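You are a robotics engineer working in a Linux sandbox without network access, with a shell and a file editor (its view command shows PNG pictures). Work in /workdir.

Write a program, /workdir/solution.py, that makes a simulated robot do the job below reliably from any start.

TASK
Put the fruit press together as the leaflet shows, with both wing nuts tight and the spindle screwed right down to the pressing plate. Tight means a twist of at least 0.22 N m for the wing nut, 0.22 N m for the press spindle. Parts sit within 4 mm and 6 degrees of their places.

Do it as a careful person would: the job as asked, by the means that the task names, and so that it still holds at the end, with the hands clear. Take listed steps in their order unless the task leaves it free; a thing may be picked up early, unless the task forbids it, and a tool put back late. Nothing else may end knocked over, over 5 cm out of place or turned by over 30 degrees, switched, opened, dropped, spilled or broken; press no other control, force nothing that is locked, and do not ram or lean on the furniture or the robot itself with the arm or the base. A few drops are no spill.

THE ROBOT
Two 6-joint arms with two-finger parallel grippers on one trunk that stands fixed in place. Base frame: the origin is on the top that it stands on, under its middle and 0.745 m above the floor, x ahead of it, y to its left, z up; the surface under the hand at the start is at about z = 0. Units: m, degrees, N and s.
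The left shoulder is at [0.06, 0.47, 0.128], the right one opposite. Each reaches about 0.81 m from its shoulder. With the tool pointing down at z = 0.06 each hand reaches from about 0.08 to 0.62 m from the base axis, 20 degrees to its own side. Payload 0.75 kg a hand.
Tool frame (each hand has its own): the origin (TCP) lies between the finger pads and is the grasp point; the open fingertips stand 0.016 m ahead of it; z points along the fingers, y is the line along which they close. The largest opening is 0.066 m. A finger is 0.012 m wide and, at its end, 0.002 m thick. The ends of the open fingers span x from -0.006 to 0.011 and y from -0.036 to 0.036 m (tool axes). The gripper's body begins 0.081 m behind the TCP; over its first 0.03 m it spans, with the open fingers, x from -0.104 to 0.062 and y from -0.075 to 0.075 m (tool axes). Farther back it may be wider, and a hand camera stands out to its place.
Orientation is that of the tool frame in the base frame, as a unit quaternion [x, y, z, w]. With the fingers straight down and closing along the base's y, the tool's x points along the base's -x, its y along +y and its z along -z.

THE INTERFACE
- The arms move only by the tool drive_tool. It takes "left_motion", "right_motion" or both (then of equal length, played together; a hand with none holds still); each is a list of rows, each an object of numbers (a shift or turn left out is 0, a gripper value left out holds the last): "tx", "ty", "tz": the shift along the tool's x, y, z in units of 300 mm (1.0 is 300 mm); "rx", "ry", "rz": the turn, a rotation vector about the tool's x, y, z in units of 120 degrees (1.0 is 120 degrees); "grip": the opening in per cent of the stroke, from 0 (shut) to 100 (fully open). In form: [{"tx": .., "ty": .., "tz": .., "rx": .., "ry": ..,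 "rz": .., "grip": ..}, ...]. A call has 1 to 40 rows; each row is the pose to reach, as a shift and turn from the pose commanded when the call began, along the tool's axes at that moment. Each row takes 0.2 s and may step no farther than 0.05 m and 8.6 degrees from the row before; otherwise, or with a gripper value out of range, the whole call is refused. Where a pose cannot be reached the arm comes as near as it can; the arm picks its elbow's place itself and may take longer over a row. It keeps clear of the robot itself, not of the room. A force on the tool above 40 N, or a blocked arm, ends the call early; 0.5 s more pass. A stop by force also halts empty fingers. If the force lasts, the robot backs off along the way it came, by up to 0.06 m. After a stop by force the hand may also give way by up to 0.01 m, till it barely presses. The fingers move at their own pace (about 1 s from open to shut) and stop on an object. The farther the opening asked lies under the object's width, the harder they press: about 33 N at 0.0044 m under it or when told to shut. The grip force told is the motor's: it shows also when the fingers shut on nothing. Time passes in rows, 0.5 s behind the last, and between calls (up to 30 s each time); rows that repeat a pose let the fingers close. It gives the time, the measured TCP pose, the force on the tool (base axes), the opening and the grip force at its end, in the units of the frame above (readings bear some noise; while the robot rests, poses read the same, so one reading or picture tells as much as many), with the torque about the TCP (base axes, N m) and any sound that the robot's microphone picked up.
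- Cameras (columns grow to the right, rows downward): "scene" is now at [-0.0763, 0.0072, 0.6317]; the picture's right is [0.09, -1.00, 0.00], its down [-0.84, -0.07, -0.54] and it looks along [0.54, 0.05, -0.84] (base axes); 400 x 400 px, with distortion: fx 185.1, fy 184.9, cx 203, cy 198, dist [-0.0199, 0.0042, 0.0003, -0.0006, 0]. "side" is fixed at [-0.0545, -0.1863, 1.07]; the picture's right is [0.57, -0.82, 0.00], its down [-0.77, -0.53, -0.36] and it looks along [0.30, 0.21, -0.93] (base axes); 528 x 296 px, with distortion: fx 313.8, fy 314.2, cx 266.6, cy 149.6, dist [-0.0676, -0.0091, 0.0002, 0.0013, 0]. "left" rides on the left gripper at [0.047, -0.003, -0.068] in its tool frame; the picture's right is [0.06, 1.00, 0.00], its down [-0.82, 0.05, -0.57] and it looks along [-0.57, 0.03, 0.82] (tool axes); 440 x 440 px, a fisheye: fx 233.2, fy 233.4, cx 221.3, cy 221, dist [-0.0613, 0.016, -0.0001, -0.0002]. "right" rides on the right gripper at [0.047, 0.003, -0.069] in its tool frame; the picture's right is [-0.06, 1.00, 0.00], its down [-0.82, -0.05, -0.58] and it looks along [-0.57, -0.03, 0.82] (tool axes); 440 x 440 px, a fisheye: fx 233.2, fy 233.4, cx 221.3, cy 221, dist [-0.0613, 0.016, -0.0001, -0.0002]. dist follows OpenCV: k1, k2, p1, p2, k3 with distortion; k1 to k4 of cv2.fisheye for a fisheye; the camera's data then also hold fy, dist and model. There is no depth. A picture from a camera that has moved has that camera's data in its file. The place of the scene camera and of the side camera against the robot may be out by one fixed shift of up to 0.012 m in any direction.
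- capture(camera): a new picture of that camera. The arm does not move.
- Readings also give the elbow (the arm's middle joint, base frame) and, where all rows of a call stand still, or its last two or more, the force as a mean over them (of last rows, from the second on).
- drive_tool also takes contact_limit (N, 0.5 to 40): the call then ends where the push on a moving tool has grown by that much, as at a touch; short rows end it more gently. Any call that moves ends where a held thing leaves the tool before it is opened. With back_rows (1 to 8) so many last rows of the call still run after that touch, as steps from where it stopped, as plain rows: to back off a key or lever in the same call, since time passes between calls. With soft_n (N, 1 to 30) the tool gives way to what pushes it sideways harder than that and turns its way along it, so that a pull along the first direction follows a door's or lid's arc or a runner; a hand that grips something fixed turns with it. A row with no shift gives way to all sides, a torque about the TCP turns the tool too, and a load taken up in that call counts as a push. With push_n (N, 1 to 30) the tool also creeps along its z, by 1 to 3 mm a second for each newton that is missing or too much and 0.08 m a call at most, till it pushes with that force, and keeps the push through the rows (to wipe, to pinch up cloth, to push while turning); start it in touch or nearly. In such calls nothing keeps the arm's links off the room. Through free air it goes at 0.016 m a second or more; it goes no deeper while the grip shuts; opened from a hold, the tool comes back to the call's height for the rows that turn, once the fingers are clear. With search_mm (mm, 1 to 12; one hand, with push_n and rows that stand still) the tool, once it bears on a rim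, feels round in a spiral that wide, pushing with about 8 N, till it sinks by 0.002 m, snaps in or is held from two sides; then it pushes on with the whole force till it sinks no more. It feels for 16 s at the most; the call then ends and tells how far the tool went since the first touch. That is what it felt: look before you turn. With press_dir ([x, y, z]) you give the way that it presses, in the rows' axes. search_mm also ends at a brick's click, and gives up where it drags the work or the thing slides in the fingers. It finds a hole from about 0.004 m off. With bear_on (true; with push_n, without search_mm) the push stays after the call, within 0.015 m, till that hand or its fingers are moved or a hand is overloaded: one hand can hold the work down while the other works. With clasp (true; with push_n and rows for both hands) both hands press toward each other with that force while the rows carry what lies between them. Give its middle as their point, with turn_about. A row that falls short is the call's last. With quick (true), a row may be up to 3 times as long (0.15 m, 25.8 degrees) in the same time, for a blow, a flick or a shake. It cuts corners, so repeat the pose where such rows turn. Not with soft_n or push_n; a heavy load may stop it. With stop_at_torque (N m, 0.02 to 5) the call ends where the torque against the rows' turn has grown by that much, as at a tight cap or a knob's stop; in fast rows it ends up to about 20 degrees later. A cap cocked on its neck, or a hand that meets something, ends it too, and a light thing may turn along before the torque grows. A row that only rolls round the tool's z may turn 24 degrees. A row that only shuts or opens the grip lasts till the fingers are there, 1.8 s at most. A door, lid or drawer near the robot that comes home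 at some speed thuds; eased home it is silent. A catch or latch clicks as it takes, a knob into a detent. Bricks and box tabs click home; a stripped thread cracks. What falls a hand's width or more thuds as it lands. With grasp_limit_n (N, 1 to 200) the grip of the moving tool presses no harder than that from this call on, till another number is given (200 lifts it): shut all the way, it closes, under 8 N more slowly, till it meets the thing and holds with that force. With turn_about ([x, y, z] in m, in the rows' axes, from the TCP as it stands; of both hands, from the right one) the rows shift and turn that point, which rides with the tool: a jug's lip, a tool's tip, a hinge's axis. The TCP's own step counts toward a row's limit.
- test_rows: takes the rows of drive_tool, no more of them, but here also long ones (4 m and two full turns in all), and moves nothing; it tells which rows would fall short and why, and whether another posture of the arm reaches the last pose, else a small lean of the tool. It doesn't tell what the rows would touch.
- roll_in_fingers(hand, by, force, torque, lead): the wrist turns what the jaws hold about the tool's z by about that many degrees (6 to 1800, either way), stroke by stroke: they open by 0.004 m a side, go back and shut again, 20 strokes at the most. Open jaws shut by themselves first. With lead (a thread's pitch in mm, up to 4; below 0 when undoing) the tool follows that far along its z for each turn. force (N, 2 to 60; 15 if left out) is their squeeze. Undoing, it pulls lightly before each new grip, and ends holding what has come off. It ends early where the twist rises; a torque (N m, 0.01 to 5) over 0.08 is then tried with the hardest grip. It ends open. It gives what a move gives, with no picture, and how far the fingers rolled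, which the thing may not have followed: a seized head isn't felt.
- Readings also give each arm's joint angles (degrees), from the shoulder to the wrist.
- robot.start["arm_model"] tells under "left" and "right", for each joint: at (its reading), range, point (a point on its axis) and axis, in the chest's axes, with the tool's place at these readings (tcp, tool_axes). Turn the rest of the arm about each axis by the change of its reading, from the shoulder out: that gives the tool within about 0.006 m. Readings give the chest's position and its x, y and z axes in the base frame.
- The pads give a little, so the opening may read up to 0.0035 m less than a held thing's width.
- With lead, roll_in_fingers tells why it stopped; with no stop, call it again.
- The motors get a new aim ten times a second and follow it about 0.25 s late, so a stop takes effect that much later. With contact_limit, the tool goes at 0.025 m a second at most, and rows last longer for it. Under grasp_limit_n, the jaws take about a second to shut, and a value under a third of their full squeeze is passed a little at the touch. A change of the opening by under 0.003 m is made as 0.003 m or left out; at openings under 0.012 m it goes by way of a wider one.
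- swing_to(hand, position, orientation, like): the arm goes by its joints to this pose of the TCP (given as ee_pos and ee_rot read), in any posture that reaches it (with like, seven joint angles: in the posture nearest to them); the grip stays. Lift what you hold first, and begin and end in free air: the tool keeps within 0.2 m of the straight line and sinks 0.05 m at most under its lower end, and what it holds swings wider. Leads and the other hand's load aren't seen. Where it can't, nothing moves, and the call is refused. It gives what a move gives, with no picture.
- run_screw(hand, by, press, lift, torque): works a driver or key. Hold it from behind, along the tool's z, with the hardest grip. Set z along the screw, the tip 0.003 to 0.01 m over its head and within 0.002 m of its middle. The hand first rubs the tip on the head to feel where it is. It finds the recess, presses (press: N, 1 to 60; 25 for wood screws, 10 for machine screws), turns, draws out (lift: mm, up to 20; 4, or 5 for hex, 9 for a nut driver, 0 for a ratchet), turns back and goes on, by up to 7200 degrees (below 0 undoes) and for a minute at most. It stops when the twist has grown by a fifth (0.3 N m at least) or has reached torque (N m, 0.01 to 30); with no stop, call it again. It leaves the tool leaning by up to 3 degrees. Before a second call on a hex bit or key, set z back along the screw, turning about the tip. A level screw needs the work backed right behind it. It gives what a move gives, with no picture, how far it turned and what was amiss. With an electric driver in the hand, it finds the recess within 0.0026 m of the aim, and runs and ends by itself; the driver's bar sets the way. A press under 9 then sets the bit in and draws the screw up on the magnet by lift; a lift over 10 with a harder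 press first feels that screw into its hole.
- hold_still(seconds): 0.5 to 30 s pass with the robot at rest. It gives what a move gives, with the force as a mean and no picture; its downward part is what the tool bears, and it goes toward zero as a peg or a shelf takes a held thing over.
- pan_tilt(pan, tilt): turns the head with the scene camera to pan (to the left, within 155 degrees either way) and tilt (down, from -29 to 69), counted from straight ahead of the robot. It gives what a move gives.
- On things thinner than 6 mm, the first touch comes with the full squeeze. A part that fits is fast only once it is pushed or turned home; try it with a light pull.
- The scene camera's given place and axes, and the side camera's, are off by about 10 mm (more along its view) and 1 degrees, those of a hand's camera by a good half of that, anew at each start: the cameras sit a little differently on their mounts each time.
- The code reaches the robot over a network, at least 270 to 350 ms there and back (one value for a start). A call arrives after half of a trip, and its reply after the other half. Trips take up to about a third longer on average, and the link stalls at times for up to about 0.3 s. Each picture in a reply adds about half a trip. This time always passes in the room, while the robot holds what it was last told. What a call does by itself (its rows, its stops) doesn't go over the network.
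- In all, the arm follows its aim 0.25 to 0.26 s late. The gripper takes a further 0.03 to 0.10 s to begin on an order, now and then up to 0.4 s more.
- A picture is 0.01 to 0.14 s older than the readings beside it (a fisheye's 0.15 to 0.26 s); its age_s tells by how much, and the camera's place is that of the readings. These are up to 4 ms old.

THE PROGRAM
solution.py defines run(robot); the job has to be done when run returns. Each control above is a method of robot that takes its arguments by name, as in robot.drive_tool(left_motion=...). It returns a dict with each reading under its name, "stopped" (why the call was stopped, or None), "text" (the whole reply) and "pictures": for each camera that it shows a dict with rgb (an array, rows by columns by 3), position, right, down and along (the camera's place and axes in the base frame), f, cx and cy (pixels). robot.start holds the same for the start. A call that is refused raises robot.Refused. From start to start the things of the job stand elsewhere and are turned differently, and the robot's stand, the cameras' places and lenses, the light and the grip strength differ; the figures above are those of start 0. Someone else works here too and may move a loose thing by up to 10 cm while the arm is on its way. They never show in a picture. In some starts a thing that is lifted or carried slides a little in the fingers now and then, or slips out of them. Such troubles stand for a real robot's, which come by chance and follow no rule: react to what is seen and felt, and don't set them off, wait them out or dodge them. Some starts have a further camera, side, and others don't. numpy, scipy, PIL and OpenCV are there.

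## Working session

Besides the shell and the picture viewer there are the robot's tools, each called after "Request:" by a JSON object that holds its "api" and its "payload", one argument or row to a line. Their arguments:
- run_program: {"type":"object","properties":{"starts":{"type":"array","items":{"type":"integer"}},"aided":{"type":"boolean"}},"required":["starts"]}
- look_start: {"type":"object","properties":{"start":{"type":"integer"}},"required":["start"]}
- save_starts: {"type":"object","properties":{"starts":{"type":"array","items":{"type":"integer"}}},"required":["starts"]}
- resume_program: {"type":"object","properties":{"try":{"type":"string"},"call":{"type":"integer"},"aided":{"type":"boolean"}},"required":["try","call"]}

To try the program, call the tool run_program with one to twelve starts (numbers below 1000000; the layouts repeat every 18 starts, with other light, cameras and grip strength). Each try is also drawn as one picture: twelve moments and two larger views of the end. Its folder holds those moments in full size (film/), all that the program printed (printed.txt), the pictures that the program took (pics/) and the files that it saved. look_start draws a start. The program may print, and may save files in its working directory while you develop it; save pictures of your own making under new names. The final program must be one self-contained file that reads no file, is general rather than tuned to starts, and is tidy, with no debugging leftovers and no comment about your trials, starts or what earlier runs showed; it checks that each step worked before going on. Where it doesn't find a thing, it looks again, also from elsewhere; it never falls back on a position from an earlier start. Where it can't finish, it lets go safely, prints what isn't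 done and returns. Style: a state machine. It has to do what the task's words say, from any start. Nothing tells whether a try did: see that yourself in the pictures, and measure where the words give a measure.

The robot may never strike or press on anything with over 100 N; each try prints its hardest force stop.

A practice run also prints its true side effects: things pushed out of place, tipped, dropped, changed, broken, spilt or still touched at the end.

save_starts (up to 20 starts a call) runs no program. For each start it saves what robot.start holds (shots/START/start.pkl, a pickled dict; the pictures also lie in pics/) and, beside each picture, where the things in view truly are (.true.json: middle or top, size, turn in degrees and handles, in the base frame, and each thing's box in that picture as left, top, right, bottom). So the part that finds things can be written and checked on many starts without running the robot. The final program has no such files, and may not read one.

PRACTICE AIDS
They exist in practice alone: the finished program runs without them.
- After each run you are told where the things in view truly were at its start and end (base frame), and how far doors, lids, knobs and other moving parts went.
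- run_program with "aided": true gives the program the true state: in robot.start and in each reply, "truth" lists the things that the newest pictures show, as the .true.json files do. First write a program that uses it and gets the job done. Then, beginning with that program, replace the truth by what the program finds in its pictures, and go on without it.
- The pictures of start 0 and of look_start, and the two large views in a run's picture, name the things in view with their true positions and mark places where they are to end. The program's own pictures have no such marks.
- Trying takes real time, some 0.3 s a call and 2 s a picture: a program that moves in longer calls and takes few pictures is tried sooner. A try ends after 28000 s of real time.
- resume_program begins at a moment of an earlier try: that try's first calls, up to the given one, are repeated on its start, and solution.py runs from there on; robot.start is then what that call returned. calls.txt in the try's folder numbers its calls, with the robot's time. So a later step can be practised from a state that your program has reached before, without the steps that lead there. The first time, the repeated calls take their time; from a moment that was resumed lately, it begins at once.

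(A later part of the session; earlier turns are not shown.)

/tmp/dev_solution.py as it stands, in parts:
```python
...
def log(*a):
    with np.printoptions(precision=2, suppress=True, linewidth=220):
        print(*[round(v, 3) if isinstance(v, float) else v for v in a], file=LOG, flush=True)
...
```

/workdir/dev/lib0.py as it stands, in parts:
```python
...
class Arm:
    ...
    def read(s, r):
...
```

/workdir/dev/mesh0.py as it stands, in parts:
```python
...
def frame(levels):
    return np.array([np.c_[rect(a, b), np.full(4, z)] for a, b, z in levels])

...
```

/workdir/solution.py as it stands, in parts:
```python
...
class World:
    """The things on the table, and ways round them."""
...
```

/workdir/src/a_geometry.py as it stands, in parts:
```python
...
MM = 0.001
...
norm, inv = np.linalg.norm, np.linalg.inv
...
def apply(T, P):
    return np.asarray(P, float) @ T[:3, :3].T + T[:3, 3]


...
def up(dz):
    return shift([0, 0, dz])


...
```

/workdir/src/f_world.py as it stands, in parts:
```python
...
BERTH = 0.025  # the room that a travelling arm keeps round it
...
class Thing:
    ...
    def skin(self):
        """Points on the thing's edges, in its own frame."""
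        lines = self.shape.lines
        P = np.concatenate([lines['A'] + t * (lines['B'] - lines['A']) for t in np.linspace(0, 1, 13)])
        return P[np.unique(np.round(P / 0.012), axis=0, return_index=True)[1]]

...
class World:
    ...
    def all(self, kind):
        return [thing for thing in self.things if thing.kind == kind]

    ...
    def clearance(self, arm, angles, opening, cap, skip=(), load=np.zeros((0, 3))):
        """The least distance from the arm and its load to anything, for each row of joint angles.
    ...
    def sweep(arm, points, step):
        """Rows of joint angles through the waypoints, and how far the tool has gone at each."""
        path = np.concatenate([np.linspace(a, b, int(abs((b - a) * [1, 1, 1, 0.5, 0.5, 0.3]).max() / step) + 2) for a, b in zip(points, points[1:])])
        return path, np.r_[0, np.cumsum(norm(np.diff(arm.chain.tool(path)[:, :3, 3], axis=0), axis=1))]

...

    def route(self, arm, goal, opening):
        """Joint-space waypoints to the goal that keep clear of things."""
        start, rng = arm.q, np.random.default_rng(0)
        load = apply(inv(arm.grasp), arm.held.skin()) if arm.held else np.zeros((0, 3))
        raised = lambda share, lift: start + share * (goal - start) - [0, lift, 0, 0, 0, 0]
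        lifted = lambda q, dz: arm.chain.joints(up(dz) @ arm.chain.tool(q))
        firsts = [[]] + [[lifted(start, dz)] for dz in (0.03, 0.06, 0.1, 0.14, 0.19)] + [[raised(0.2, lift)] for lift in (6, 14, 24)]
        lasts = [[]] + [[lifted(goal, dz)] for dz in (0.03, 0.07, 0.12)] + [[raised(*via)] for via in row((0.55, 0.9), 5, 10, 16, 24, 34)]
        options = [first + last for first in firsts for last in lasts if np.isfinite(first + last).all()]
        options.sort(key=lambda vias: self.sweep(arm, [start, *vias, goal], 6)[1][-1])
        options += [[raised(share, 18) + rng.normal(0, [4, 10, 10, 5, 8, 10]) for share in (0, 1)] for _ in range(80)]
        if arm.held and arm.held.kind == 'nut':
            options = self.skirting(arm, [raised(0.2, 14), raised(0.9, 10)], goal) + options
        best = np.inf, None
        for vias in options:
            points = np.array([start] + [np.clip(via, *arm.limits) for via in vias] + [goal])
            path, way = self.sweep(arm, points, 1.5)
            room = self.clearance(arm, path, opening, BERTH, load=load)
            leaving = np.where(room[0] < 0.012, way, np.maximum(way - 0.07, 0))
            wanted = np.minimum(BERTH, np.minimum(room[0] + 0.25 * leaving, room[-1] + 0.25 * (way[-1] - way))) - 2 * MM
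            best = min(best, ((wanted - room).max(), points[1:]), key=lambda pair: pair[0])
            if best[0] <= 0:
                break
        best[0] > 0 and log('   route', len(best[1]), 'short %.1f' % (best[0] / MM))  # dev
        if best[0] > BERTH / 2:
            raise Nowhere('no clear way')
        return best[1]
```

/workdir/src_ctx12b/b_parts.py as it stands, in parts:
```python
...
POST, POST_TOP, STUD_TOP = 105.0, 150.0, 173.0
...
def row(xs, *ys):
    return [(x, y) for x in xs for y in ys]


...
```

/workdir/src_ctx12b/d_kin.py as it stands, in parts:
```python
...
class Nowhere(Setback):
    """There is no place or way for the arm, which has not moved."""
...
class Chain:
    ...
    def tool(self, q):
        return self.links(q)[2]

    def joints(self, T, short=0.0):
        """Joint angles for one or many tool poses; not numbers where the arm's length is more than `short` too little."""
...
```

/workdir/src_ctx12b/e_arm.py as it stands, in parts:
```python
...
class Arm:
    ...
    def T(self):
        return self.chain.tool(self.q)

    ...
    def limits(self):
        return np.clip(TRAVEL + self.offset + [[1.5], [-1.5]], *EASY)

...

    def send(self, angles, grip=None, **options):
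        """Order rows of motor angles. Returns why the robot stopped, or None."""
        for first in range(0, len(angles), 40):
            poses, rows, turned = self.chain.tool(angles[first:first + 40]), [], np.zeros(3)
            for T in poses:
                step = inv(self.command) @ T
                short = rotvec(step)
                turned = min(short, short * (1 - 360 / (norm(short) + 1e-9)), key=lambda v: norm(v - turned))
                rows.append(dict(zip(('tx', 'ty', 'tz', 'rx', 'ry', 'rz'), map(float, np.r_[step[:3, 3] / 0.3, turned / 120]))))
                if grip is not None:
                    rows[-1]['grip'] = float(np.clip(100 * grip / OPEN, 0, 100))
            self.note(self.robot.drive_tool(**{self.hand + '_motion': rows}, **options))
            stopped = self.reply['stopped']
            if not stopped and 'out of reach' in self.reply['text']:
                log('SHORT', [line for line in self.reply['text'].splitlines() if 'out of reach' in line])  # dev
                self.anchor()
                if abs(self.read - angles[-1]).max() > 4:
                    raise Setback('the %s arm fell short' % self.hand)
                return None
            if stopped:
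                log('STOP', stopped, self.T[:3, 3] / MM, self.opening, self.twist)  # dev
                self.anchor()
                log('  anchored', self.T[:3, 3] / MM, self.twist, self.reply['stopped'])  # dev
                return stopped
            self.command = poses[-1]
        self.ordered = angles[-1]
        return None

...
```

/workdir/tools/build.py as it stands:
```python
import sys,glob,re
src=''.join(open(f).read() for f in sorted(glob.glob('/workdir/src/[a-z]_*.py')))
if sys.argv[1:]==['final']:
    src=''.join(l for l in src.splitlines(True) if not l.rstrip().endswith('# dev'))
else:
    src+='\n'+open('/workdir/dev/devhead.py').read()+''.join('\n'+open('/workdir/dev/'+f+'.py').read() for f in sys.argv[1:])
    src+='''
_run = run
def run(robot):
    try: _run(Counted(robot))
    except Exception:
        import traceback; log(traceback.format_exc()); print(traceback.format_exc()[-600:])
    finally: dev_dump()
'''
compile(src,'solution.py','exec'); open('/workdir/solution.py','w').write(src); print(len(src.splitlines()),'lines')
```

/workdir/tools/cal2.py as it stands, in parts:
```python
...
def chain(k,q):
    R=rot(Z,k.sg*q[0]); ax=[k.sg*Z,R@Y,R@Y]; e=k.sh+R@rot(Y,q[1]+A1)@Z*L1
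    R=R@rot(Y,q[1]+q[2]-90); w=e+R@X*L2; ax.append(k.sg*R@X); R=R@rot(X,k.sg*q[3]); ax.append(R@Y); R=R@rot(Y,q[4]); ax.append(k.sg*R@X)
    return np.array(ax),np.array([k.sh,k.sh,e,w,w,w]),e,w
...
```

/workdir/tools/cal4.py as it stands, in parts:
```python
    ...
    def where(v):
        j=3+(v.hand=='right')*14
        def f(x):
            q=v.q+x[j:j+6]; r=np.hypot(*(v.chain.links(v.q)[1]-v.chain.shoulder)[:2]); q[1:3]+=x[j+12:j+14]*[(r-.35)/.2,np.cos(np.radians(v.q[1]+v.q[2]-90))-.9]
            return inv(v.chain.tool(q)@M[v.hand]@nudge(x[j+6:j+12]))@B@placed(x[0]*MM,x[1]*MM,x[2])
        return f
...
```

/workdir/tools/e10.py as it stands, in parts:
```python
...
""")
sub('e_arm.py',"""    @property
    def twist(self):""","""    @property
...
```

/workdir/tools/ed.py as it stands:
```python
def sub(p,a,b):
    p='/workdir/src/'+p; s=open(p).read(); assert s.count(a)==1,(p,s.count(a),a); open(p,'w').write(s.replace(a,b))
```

View /workdir/v/a.png

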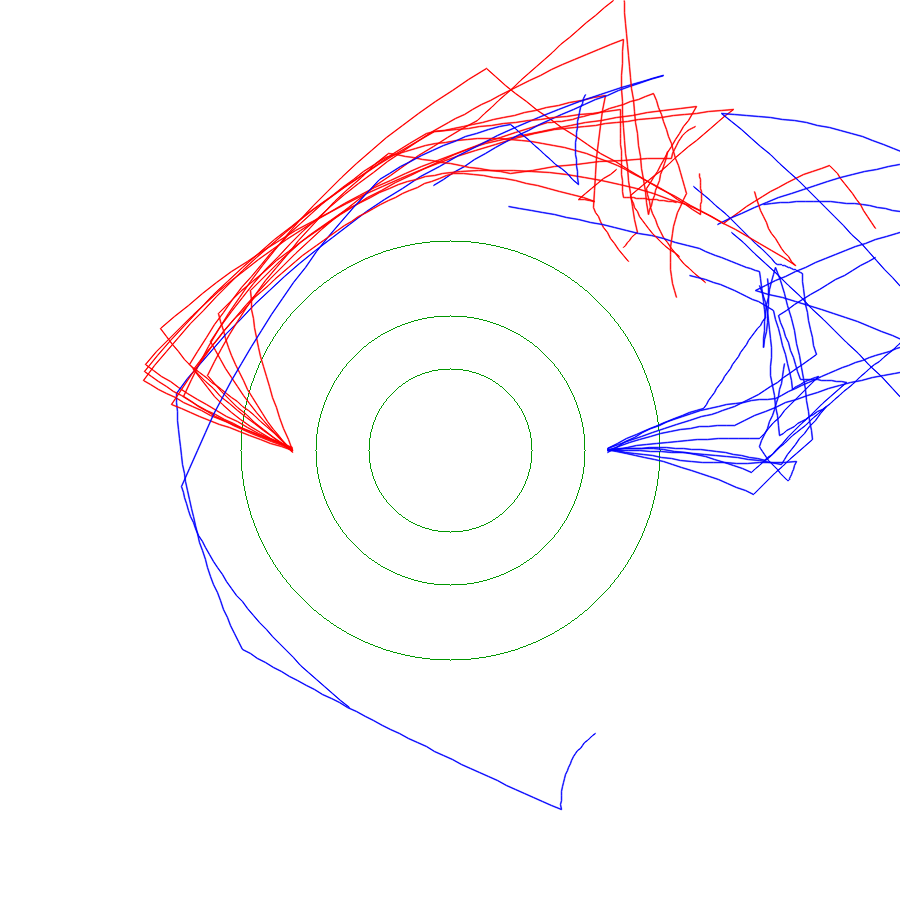

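```bash
cd /workdir && cp src_ctx12b/f_world.py src/f_world.py && python - <<'E'
import sys; sys.path.insert(0,'tools')
from ed import sub
s=open('src/f_world.py').read()
i=s.index("    def route(self, arm, goal, opening):")
s=s[:i]+'''    def shortfall(self, arm, points, opening, load):
        """How much room a way through the waypoints lacks; near its ends it needs less."""
        path, way = self.sweep(arm, points, 1.5)
        room = self.clearance(arm, path, opening, BERTH, load=load)
        leaving = np.where(room[0] < 0.012, way, np.maximum(way - 0.07, 0))
        wanted = np.minimum(BERTH, np.minimum(room[0] + 0.25 * leaving, room[-1] + 0.25 * (way[-1] - way))) - 2 * MM
        return (wanted - room).max()

    def route(self, arm, goal, opening):
        """Joint-space waypoints to the goal that keep clear of things."""
        start, load, rng = arm.q, arm.load(), np.random.default_rng(0)
        raised = lambda share, lift: start + share * (goal - start) - [0, lift, 0, 0, 0, 0]
        lifted = lambda q, dz: arm.chain.joints(up(dz) @ arm.chain.tool(q))
        firsts = [[]] + [[lifted(start, dz)] for dz in (0.03, 0.06, 0.1, 0.14, 0.19)] + [[raised(0.2, lift)] for lift in (6, 14, 24)]
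        lasts = [[]] + [[lifted(goal, dz)] for dz in (0.03, 0.07, 0.12)] + [[raised(*via)] for via in row((0.55, 0.9), 5, 10, 16, 24, 34)]
        options = [first + last for first in firsts for last in lasts if np.isfinite(first + last).all()]
        options.sort(key=lambda vias: self.sweep(arm, [start, *vias, goal], 6)[1][-1])
        options += [[raised(share, 18) + rng.normal(0, [4, 10, 10, 5, 8, 10]) for share in (0, 1)] for _ in range(80)]
        best = np.inf, None
        for vias in options:
            points = np.array([start] + [np.clip(via, *arm.limits) for via in vias] + [goal])
            best = min(best, (self.shortfall(arm, points, opening, load), points), key=lambda pair: pair[0])
            if best[0] <= 0:
                break
        best[0] > 0 and log('   route', len(best[1]), 'short %.1f' % (best[0] / MM))  # dev
        if best[0] > BERTH / 2:
            raise Nowhere('no clear way')
        return (self.detour(arm, best[1]) if arm.held and arm.held.kind == 'nut' else best[1])[1:]

    def detour(self, arm, direct):
        """A way that takes a nut round the press if the direct one leads over it, for a nut that falls in cannot be got out.

        The waypoints are drawn at random, ever closer round the best so far."""
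        rng, load, axis = np.random.default_rng(0), arm.load(), self.all('base')[0].T[:2, 3]
        carried = lambda path: (arm.chain.tool(path) @ inv(arm.grasp))[..., :3, 3]
        path = self.sweep(arm, direct, 1)[0]
        if norm(carried(path)[:, :2] - axis, axis=1).min() > (POST - 8) * MM:
            return direct
        middle, spread = path[np.linspace(0, len(path) - 1, 5).astype(int)], np.outer([0, 1, 1, 1, 0], [8, 8, 14, 25, 20, 15])
        for _ in range(14):
            ways = middle + spread * rng.normal(size=(100, 5, 6))
            ways[:, 1:-1] = np.clip(ways[:, 1:-1], np.maximum(arm.limits[0], [-180, -180, 25, -180, 20, -180]), arm.limits[1])
            paths = np.concatenate([np.linspace(ways[:, k], ways[:, k + 1], 6, False, axis=1) for k in range(4)] + [ways[:, -1:]], 1)
            P, lack = carried(paths), BERTH - self.clearance(arm, paths, arm.opening, BERTH, load=load)
            risk = np.interp(norm(P[..., :2] - axis, axis=2), [0.1, 0.16], [1, 0.1]) + np.interp(P[..., 2], [0.22, 0.45], [0, 0.5])
            steps = norm(np.diff(P, axis=1), axis=2) / 0.03 + abs(np.diff(paths, axis=1)).max(2) / 15
            ways = ways[np.argsort((steps * (risk + 0.2 * lack / MM)[:, 1:]).sum(1))[:12]]
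            middle, spread = ways.mean(0), (spread + ways.std(0)) / 2
        log('   detour', [round(self.shortfall(arm, points, arm.opening, load) / MM, 1) for points in ways[:4]])  # dev
        return next((points for points in ways if self.shortfall(arm, points, arm.opening, load) <= 0), direct)
'''
open('src/f_world.py','w').write(s)
sub('e_arm.py','''    def send(self, angles''','''    def load(self):
        """Points on the held thing, in the tool's frame."""
        return apply(inv(self.grasp), self.held.skin()) if self.held else np.zeros((0, 3))

    def send(self, angles''')
sub('i_eyes.py','''        load = apply(inv(arm.grasp), arm.held.skin()) if arm.held else np.zeros((0, 3))
''','')
sub('i_eyes.py','load=load)','load=arm.load())')
E
python tools/rt.py
```

```text
112 left_ right vias 3 len 0.63 time 5.0  least r 105  s within 95: 0.0  130: 0.3  top 236 cpu 1.5
112 right right vias 2 len 0.37 time 5.8  least r 105  s within 95: 0.0  130: 0.4  top 223 cpu 0.3
113 left_ right vias 3 len 0.68 time 5.5  least r 105  s within 95: 0.0  130: 0.3  top 230 cpu 1.6
113 right right vias 1 len 0.33 time 4.5  least r 105  s within 95: 0.0  130: 1.3  top 230 cpu 0.1
114 left_ right vias 3 len 0.60 time 5.0  least r 105  s within 95: 0.0  130: 0.4  top 254 cpu 1.2
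114 right right vias 1 len 0.37 time 3.1  least r 105  s within 95: 0.0  130: 2.6  top 255 cpu 0.4
115 left_ right vias 3 len 0.56 time 5.6  least r 105  s within 95: 0.0  130: 0.5  top 245 cpu 1.5
115 right right vias 2 len 0.29 time 3.9  least r 105  s within 95: 0.0  130: 1.2  top 217 cpu 0.1
116 left_ right vias 3 len 0.70 time 5.9  least r 105  s within 95: 0.0  130: 0.3  top 253 cpu 1.1
116 right right vias 2 len 0.32 time 4.0  least r 105  s within 95: 0.0  130: 1.9  top 232 cpu 0.3
117 left_ right vias 3 len 0.66 time 5.3  least r 105  s within 95: 0.0  130: 0.3  top 229 cpu 1.3
117 right right vias 3 len 0.63 time 9.7  least r 169  s within 95: 0.0  130: 0.0  top 158 cpu 2.0
118 left_ right vias 3 len 0.66 time 6.3  least r 105  s within 95: 0.0  130: 0.3  top 257 cpu 1.3
118 right right vias 1 len 0.30 time 4.9  least r 105  s within 95: 0.0  130: 2.0  top 235 cpu 0.1
119 left_ right vias 3 len 0.59 time 4.6  least r 105  s within 95: 0.0  130: 0.3  top 255 cpu 1.4
119 right right vias 2 len 0.35 time 6.6  least r 105  s within 95: 0.0  130: 0.5  top 247 cpu 0.3
120 left_ right vias 3 len 0.66 time 6.1  least r 105  s within 95: 0.0  130: 0.3  top 254 cpu 1.6
120 right right vias 2 len 0.29 time 3.4  least r 105  s within 95: 0.0  130: 1.3  top 226 cpu 0.2
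121 left_ right vias 3 len 0.60 time 4.2  least r 105  s within 95: 0.0  130: 0.2  top 246 cpu 1.2
121 right right vias 2 len 0.34 time 3.4  least r 105  s within 95: 0.0  130: 1.1  top 218 cpu 0.2
122 left_ right vias 3 len 0.52 time 8.3  least r 105  s within 95: 0.0  130: 0.6  top 248 cpu 1.6
122 right right vias 3 len 0.89 time 5.4  least r 154  s within 95: 0.0  130: 0.0  top 239 cpu 1.9
123 left_ right vias 3 len 0.53 time 3.1  least r 105  s within 95: 0.0  130: 0.2  top 220 cpu 1.5
123 right right vias 2 len 0.31 time 6.3  least r 105  s within 95: 0.0  130: 0.5  top 231 cpu 0.2
```

View /workdir/v/a.png

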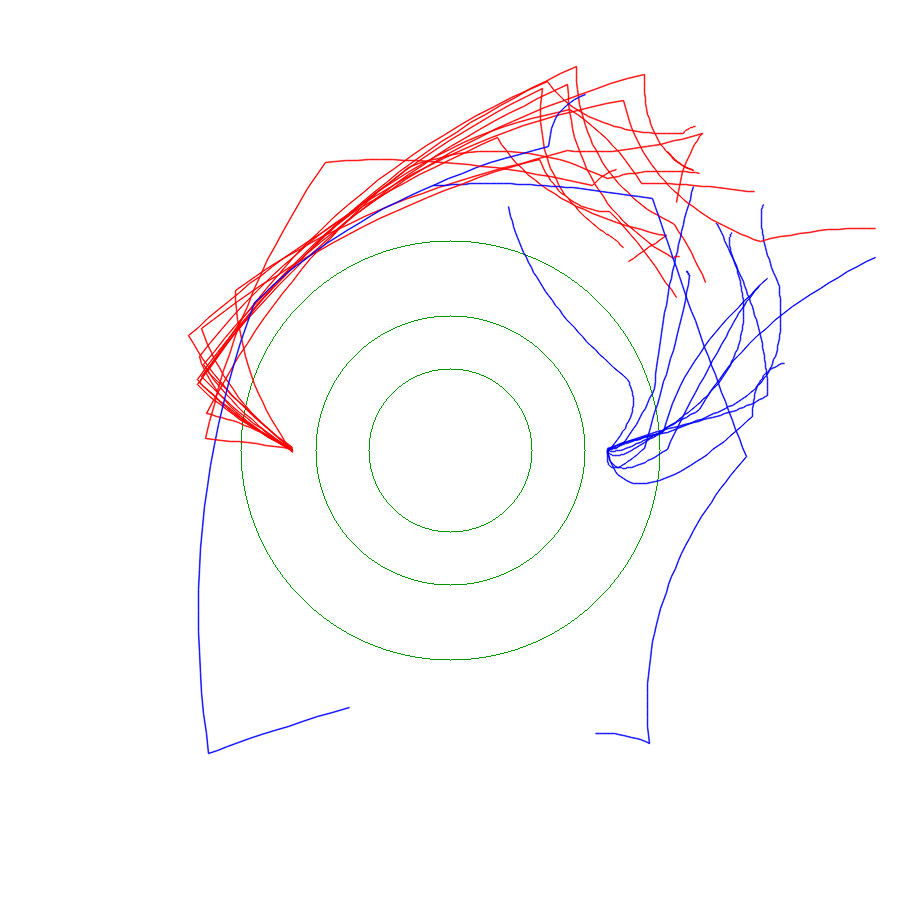

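```bash
cd /workdir && python - <<'E'
import sys; sys.path.insert(0,'tools')
from ed import sub
sub('f_world.py',"""            risk = np.interp(norm(P[..., :2] - axis, axis=2), [0.1, 0.16], [1, 0.1]) + np.interp(P[..., 2], [0.22, 0.45], [0, 0.5])
""","""            near, far, high = norm(P[..., :2] - axis, axis=2), P[..., 0], P[..., 2]
            risk = np.interp(near, [0.1, 0.16], [1, 0.1]) + np.interp(far, [0.5, 0.6], [0, 1]) + np.interp(high, [0.22, 0.45], [0, 0.5])
""")
sub('f_world.py',"""        The waypoints are drawn at random, ever closer round the best so far.""","""        The waypoints are drawn at random, ever closer round those on which a fall is least likely to put it out of reach.""")
E
python tools/rt.py | grep "left_\|117 r\|122 r"; grep -h "SURVEY leaflet" runs/022*/log.txt | head -12 | cut -c1-50 | tr '\n' ';'
```

```text
112 left_ right vias 3 len 0.59 time 4.9  least r 105  s within 95: 0.0  130: 0.3  top 272 cpu 1.5
113 left_ right vias 3 len 0.65 time 5.7  least r 105  s within 95: 0.0  130: 0.4  top 268 cpu 1.2
114 left_ right vias 3 len 0.60 time 5.0  least r 105  s within 95: 0.0  130: 0.4  top 269 cpu 1.4
115 left_ right vias 3 len 0.65 time 5.5  least r 105  s within 95: 0.0  130: 0.5  top 268 cpu 1.7
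116 left_ right vias 3 len 0.63 time 5.1  least r 105  s within 95: 0.0  130: 0.5  top 262 cpu 1.2
117 left_ right vias 3 len 0.58 time 5.4  least r 105  s within 95: 0.0  130: 0.4  top 275 cpu 1.5
117 right right vias 3 len 0.72 time 9.9  least r 153  s within 95: 0.0  130: 0.0  top 205 cpu 2.0
118 left_ right vias 3 len 0.63 time 6.7  least r 105  s within 95: 0.0  130: 0.4  top 259 cpu 1.5
119 left_ right vias 3 len 0.60 time 4.5  least r 105  s within 95: 0.0  130: 0.4  top 239 cpu 1.8
120 left_ right vias 3 len 0.70 time 6.4  least r 105  s within 95: 0.0  130: 0.4  top 272 cpu 1.4
121 left_ right vias 3 len 0.60 time 4.4  least r 105  s within 95: 0.0  130: 0.4  top 248 cpu 1.3
122 left_ right vias 3 len 0.64 time 8.2  least r 105  s within 95: 0.0  130: 0.6  top 282 cpu 1.5
122 right right vias 3 len 0.76 time 4.4  least r 73  s within 95: 0.7  130: 1.3  top 234 cpu 1.7
123 left_ right vias 3 len 0.53 time 3.2  least r 105  s within 95: 0.0  130: 0.2  top 238 cpu 1.3
SURVEY leaflet [576. -80.] 0.0;SURVEY leaflet [576. -84.] 3.0;SURVEY leaflet [564. -92.] -3.0;SURVEY leaflet [608.  68.] 0.0;SURVEY leaflet [572. -24.] -3.0;SURVEY leaflet [580. 108.] -3.0;SURVEY leaflet [ 596. -108.] 6.0;SURVEY leaflet [572. -32.] 3.0;SURVEY leaflet [580. -48.] -9.0;SURVEY leaflet [600.  52.] -3.0;SURVEY leaflet [544. -40.] 9.0;SURVEY leaflet [560. -24.] -6.0;
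```

View /workdir/v/a.png

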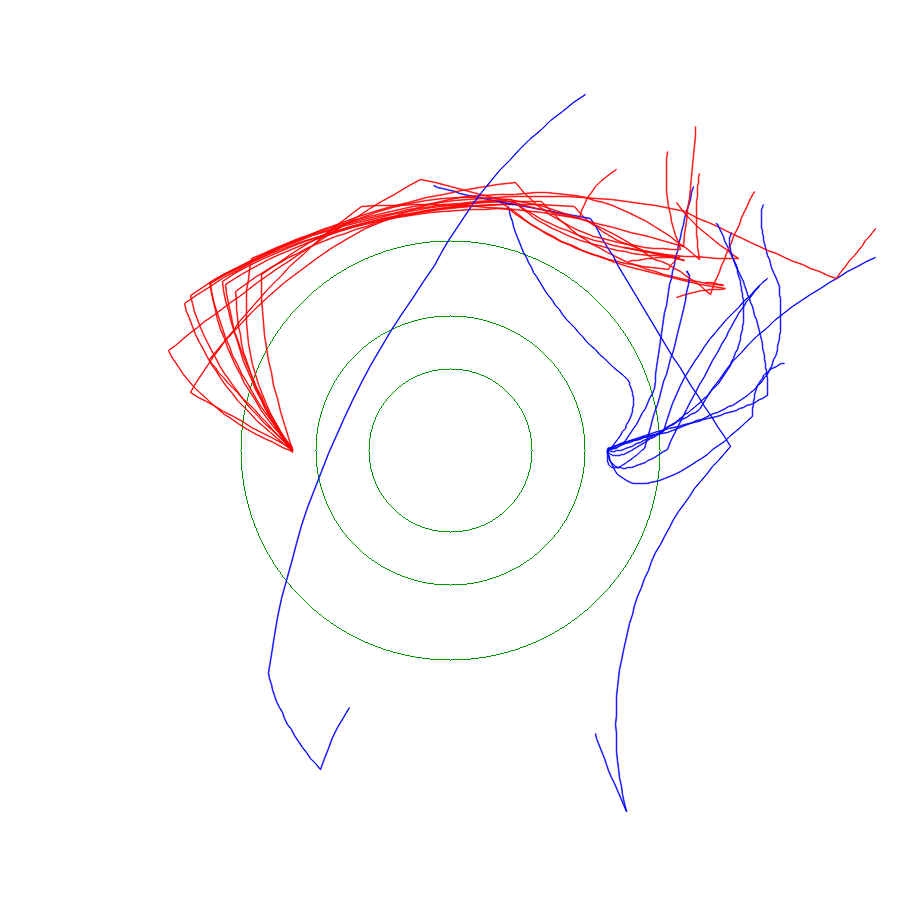

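```bash
cd /workdir
(python tools/dry.py 0 1 2 3 4 5 6 7 8 > v/d1.txt 2>&1 &  python tools/dry.py 9 10 11 12 13 14 15 16 17 > v/d2.txt 2>&1; wait); cat v/d1.txt v/d2.txt | grep -v "tight at" | tr '\n' ';' | cut -c1-1800; echo; grep -h "detour \[" v/dry*.txt | sort | uniq -c | sort -rn | head -20; grep -c SETBACK v/dry[0-9]*.txt | tr '\n' ' '
```

```text
The press is together.;0 calls 556 clock 724 cpu 25;The press is together.;1 calls 555 clock 731 cpu 27;The press is together.;2 calls 556 clock 761 cpu 27;The press is together.;3 calls 558 clock 735 cpu 27;The press is together.;4 calls 555 clock 733 cpu 25;The press is together.;5 calls 571 clock 739 cpu 29;The press is together.;6 calls 553 clock 709 cpu 25;The press is together.;7 calls 560 clock 753 cpu 25;The press is together.;8 calls 590 clock 781 cpu 36;The press is together.;9 calls 559 clock 755 cpu 25;The press is together.;10 calls 559 clock 759 cpu 29;The press is together.;11 calls 556 clock 728 cpu 25;The press is together.;12 calls 574 clock 782 cpu 28;The press is together.;13 calls 556 clock 724 cpu 26;The press is together.;14 calls 555 clock 727 cpu 26;The press is together.;15 calls 556 clock 746 cpu 27;The press is together.;16 calls 556 clock 741 cpu 29;The press is together.;17 calls 572 clock 764 cpu 30;

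     13    detour [np.float64(-2.0), np.float64(-2.0), np.float64(-2.0), np.float64(-2.0)]
      3    detour [np.float64(-2.0), np.float64(-2.0), np.float64(-1.9), np.float64(-2.0)]
      1    detour [np.float64(-2.0), np.float64(-2.0), np.float64(-2.0), np.float64(-1.8)]
      1    detour [np.float64(-2.0), np.float64(-2.0), np.float64(-2.0), np.float64(-1.5)]
      1    detour [np.float64(-2.0), np.float64(-2.0), np.float64(-2.0), np.float64(-1.4)]
      1    detour [np.float64(-2.0), np.float64(-2.0), np.float64(-1.3), np.float64(-1.9)]
      1    detour [np.float64(-2.0), np.float64(-1.0), np.float64(-2.0), np.float64(-2.0)]
      1    detour [np.float64(-1.9), np.float64(-2.0), np.float64(-1.0), np.float64(-2.0)]
      1    detour [np.float64(-1.5), np.float64(-0.4), np.float64(-2.0), np.float64(-1.9)]
      1    detour [np.float64(-1.4), np.float64(-1.4), np.float64(-2.0), np.float64(-2.0)]
      1    detour [np.float64(-1.3), np.float64(-1.3), np.float64(-1.3), np.float64(-2.0)]
      1    detour [np.float64(-1.0), np.float64(-0.8), np.float64(-1.9), np.float64(-0.7)]
v/dry0.txt:0 v/dry1.txt:0 v/dry10.txt:0 v/dry11.txt:0 v/dry12.txt:0 v/dry13.txt:0 v/dry14.txt:0 v/dry15.txt:0 v/dry16.txt:0 v/dry17.txt:0 v/dry2.txt:0 v/dry3.txt:0 v/dry4.txt:0 v/dry5.txt:0 v/dry6.txt:0 v/dry7.txt:0 v/dry8.txt:0 v/dry9.txt:0 
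```

```bash
cd /workdir && python tools/build.py final && python tools/unused.py; diff old/final_b.py solution.py; cp solution.py old/final_c.py; rm -rf src_ctx13; cp -r src src_ctx13; python -c "import ast;ast.parse(open('solution.py').read())"
```

```text
1972 lines
never read: []
unused in search 504 {'score'}
undefined: set()
longest line 150 over 150: 0
763a764,767
>     def load(self):
>         """Points on the held thing, in the tool's frame."""
>         return apply(inv(self.grasp), self.held.skin()) if self.held else np.zeros((0, 3))
> 
1036a1041,1048
>     def shortfall(self, arm, points, opening, load):
>         """How much room a way through the waypoints lacks; near its ends it needs less."""
>         path, way = self.sweep(arm, points, 1.5)
>         room = self.clearance(arm, path, opening, BERTH, load=load)
>         leaving = np.where(room[0] < 0.012, way, np.maximum(way - 0.07, 0))
>         wanted = np.minimum(BERTH, np.minimum(room[0] + 0.25 * leaving, room[-1] + 0.25 * (way[-1] - way))) - 2 * MM
>         return (wanted - room).max()
> 
1039,1040c1051
<         start, rng = arm.q, np.random.default_rng(0)
<         load = apply(inv(arm.grasp), arm.held.skin()) if arm.held else np.zeros((0, 3))
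---
>         start, load, rng = arm.q, arm.load(), np.random.default_rng(0)
1051,1055c1062
<             path, way = self.sweep(arm, points, 1.5)
<             room = self.clearance(arm, path, opening, BERTH, load=load)
<             leaving = np.where(room[0] < 0.012, way, np.maximum(way - 0.07, 0))
<             wanted = np.minimum(BERTH, np.minimum(room[0] + 0.25 * leaving, room[-1] + 0.25 * (way[-1] - way))) - 2 * MM
<             best = min(best, ((wanted - room).max(), points[1:]), key=lambda pair: pair[0])
---
>             best = min(best, (self.shortfall(arm, points, opening, load), points), key=lambda pair: pair[0])
1060c1067,1089
<         return best[1]
---
>         return (self.detour(arm, best[1]) if arm.held and arm.held.kind == 'nut' else best[1])[1:]
> 
>     def detour(self, arm, direct):
>         """A way that takes a nut round the press if the direct one leads over it, for a nut that falls in cannot be got out.
> 
>         The waypoints are drawn at random, ever closer round those on which a fall is least likely to put it out of reach."""
>         rng, load, axis = np.random.default_rng(0), arm.load(), self.all('base')[0].T[:2, 3]
>         carried = lambda path: (arm.chain.tool(path) @ inv(arm.grasp))[..., :3, 3]
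>         path = self.sweep(arm, direct, 1)[0]
>         if norm(carried(path)[:, :2] - axis, axis=1).min() > (POST - 8) * MM:
>             return direct
>         middle, spread = path[np.linspace(0, len(path) - 1, 5).astype(int)], np.outer([0, 1, 1, 1, 0], [8, 8, 14, 25, 20, 15])
>         for _ in range(14):
>             ways = middle + spread * rng.normal(size=(100, 5, 6))
>             ways[:, 1:-1] = np.clip(ways[:, 1:-1], np.maximum(arm.limits[0], [-180, -180, 25, -180, 20, -180]), arm.limits[1])
>             paths = np.concatenate([np.linspace(ways[:, k], ways[:, k + 1], 6, False, axis=1) for k in range(4)] + [ways[:, -1:]], 1)
>             P, lack = carried(paths), BERTH - self.clearance(arm, paths, arm.opening, BERTH, load=load)
>             near, far, high = norm(P[..., :2] - axis, axis=2), P[..., 0], P[..., 2]
>             risk = np.interp(near, [0.1, 0.16], [1, 0.1]) + np.interp(far, [0.5, 0.6], [0, 1]) + np.interp(high, [0.22, 0.45], [0, 0.5])
>             steps = norm(np.diff(P, axis=1), axis=2) / 0.03 + abs(np.diff(paths, axis=1)).max(2) / 15
>             ways = ways[np.argsort((steps * (risk + 0.2 * lack / MM)[:, 1:]).sum(1))[:12]]
>             middle, spread = ways.mean(0), (spread + ways.std(0)) / 2
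>         return next((points for points in ways if self.shortfall(arm, points, arm.opening, load) <= 0), direct)
1367,1368c1396
<         load = apply(inv(arm.grasp), arm.held.skin()) if arm.held else np.zeros((0, 3))
<         return angles[self.world.clearance(arm, angles, OPEN, 2 * room, load=load) > room]
---
>         return angles[self.world.clearance(arm, angles, OPEN, 2 * room, load=arm.load()) > room]
```

```bash
cd /workdir && sed -n 502,530p solution.py
```

```text
def search(view, kind, centre, span, step, yaws):
    """The best place for a kind of thing around a centre: its score and its pose on the table."""
    pad = int(max(norm(probe[3], axis=1).max() for probe in PROBES[kind]) * MM / step) + 2
    xs, ys = (c + step * np.arange(-int(s / step) - pad, int(s / step) + pad + 1) for c, s in zip(centre, span))
    grid = np.stack(np.meshgrid(xs, ys, [0.0], indexing='ij'), -1)[:, :, 0]
    layers = [(sample((2 * colour_map(view, colour) - 1) * view.valid, view.see(grid + z * MM * Z)), weight / len(points), np.array(points) * MM)
              for colour, weight, z, points in PROBES[kind]]
    grid = grid[pad:-pad, pad:-pad]
    scores = np.zeros((len(yaws),) + grid.shape[:2], np.float32)
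    for score, yaw in zip(scores, yaws):
        for layer, weight, points in layers:
            for i, j in np.int32(np.round(points @ turn(Z, yaw)[:2, :2].T / step)) + pad:
                score += weight * layer[i:i + grid.shape[0], j:j + grid.shape[1]]
    best = scores.max(0) / sum(abs(probe[1]) for probe in PROBES[kind])
    i, j = np.unravel_index(best.argmax(), best.shape)
    return float(best[i, j]), placed(*grid[i, j, :2], yaws[scores[:, i, j].argmax()])


def match(view, shape, poses):
    """Of these poses, each free to slide a little on the table, the one whose silhouette covers the shape's colours best."""
    solids = [(finish, grid.reshape(-1, 3) * MM) for finish, grid in shape.solids if finish != 'hole']
    middle = apply(poses[0], np.concatenate([P for _, P in solids]).mean(0))
    pixels = (view.see(middle + MM * np.array([X, Y])) - view.see(middle)).T / MM
    outlines = [[view.see(apply(T, P)) for _, P in solids] for T in poses]
    spread, slide = np.concatenate(sum(outlines, [])), int(min(0.015 * norm(pixels, 2), 40)) + 1
    corner = np.floor(spread.min(0)) - 4
    size = np.int32(np.minimum(spread.max(0) - corner + 5, 400))
```

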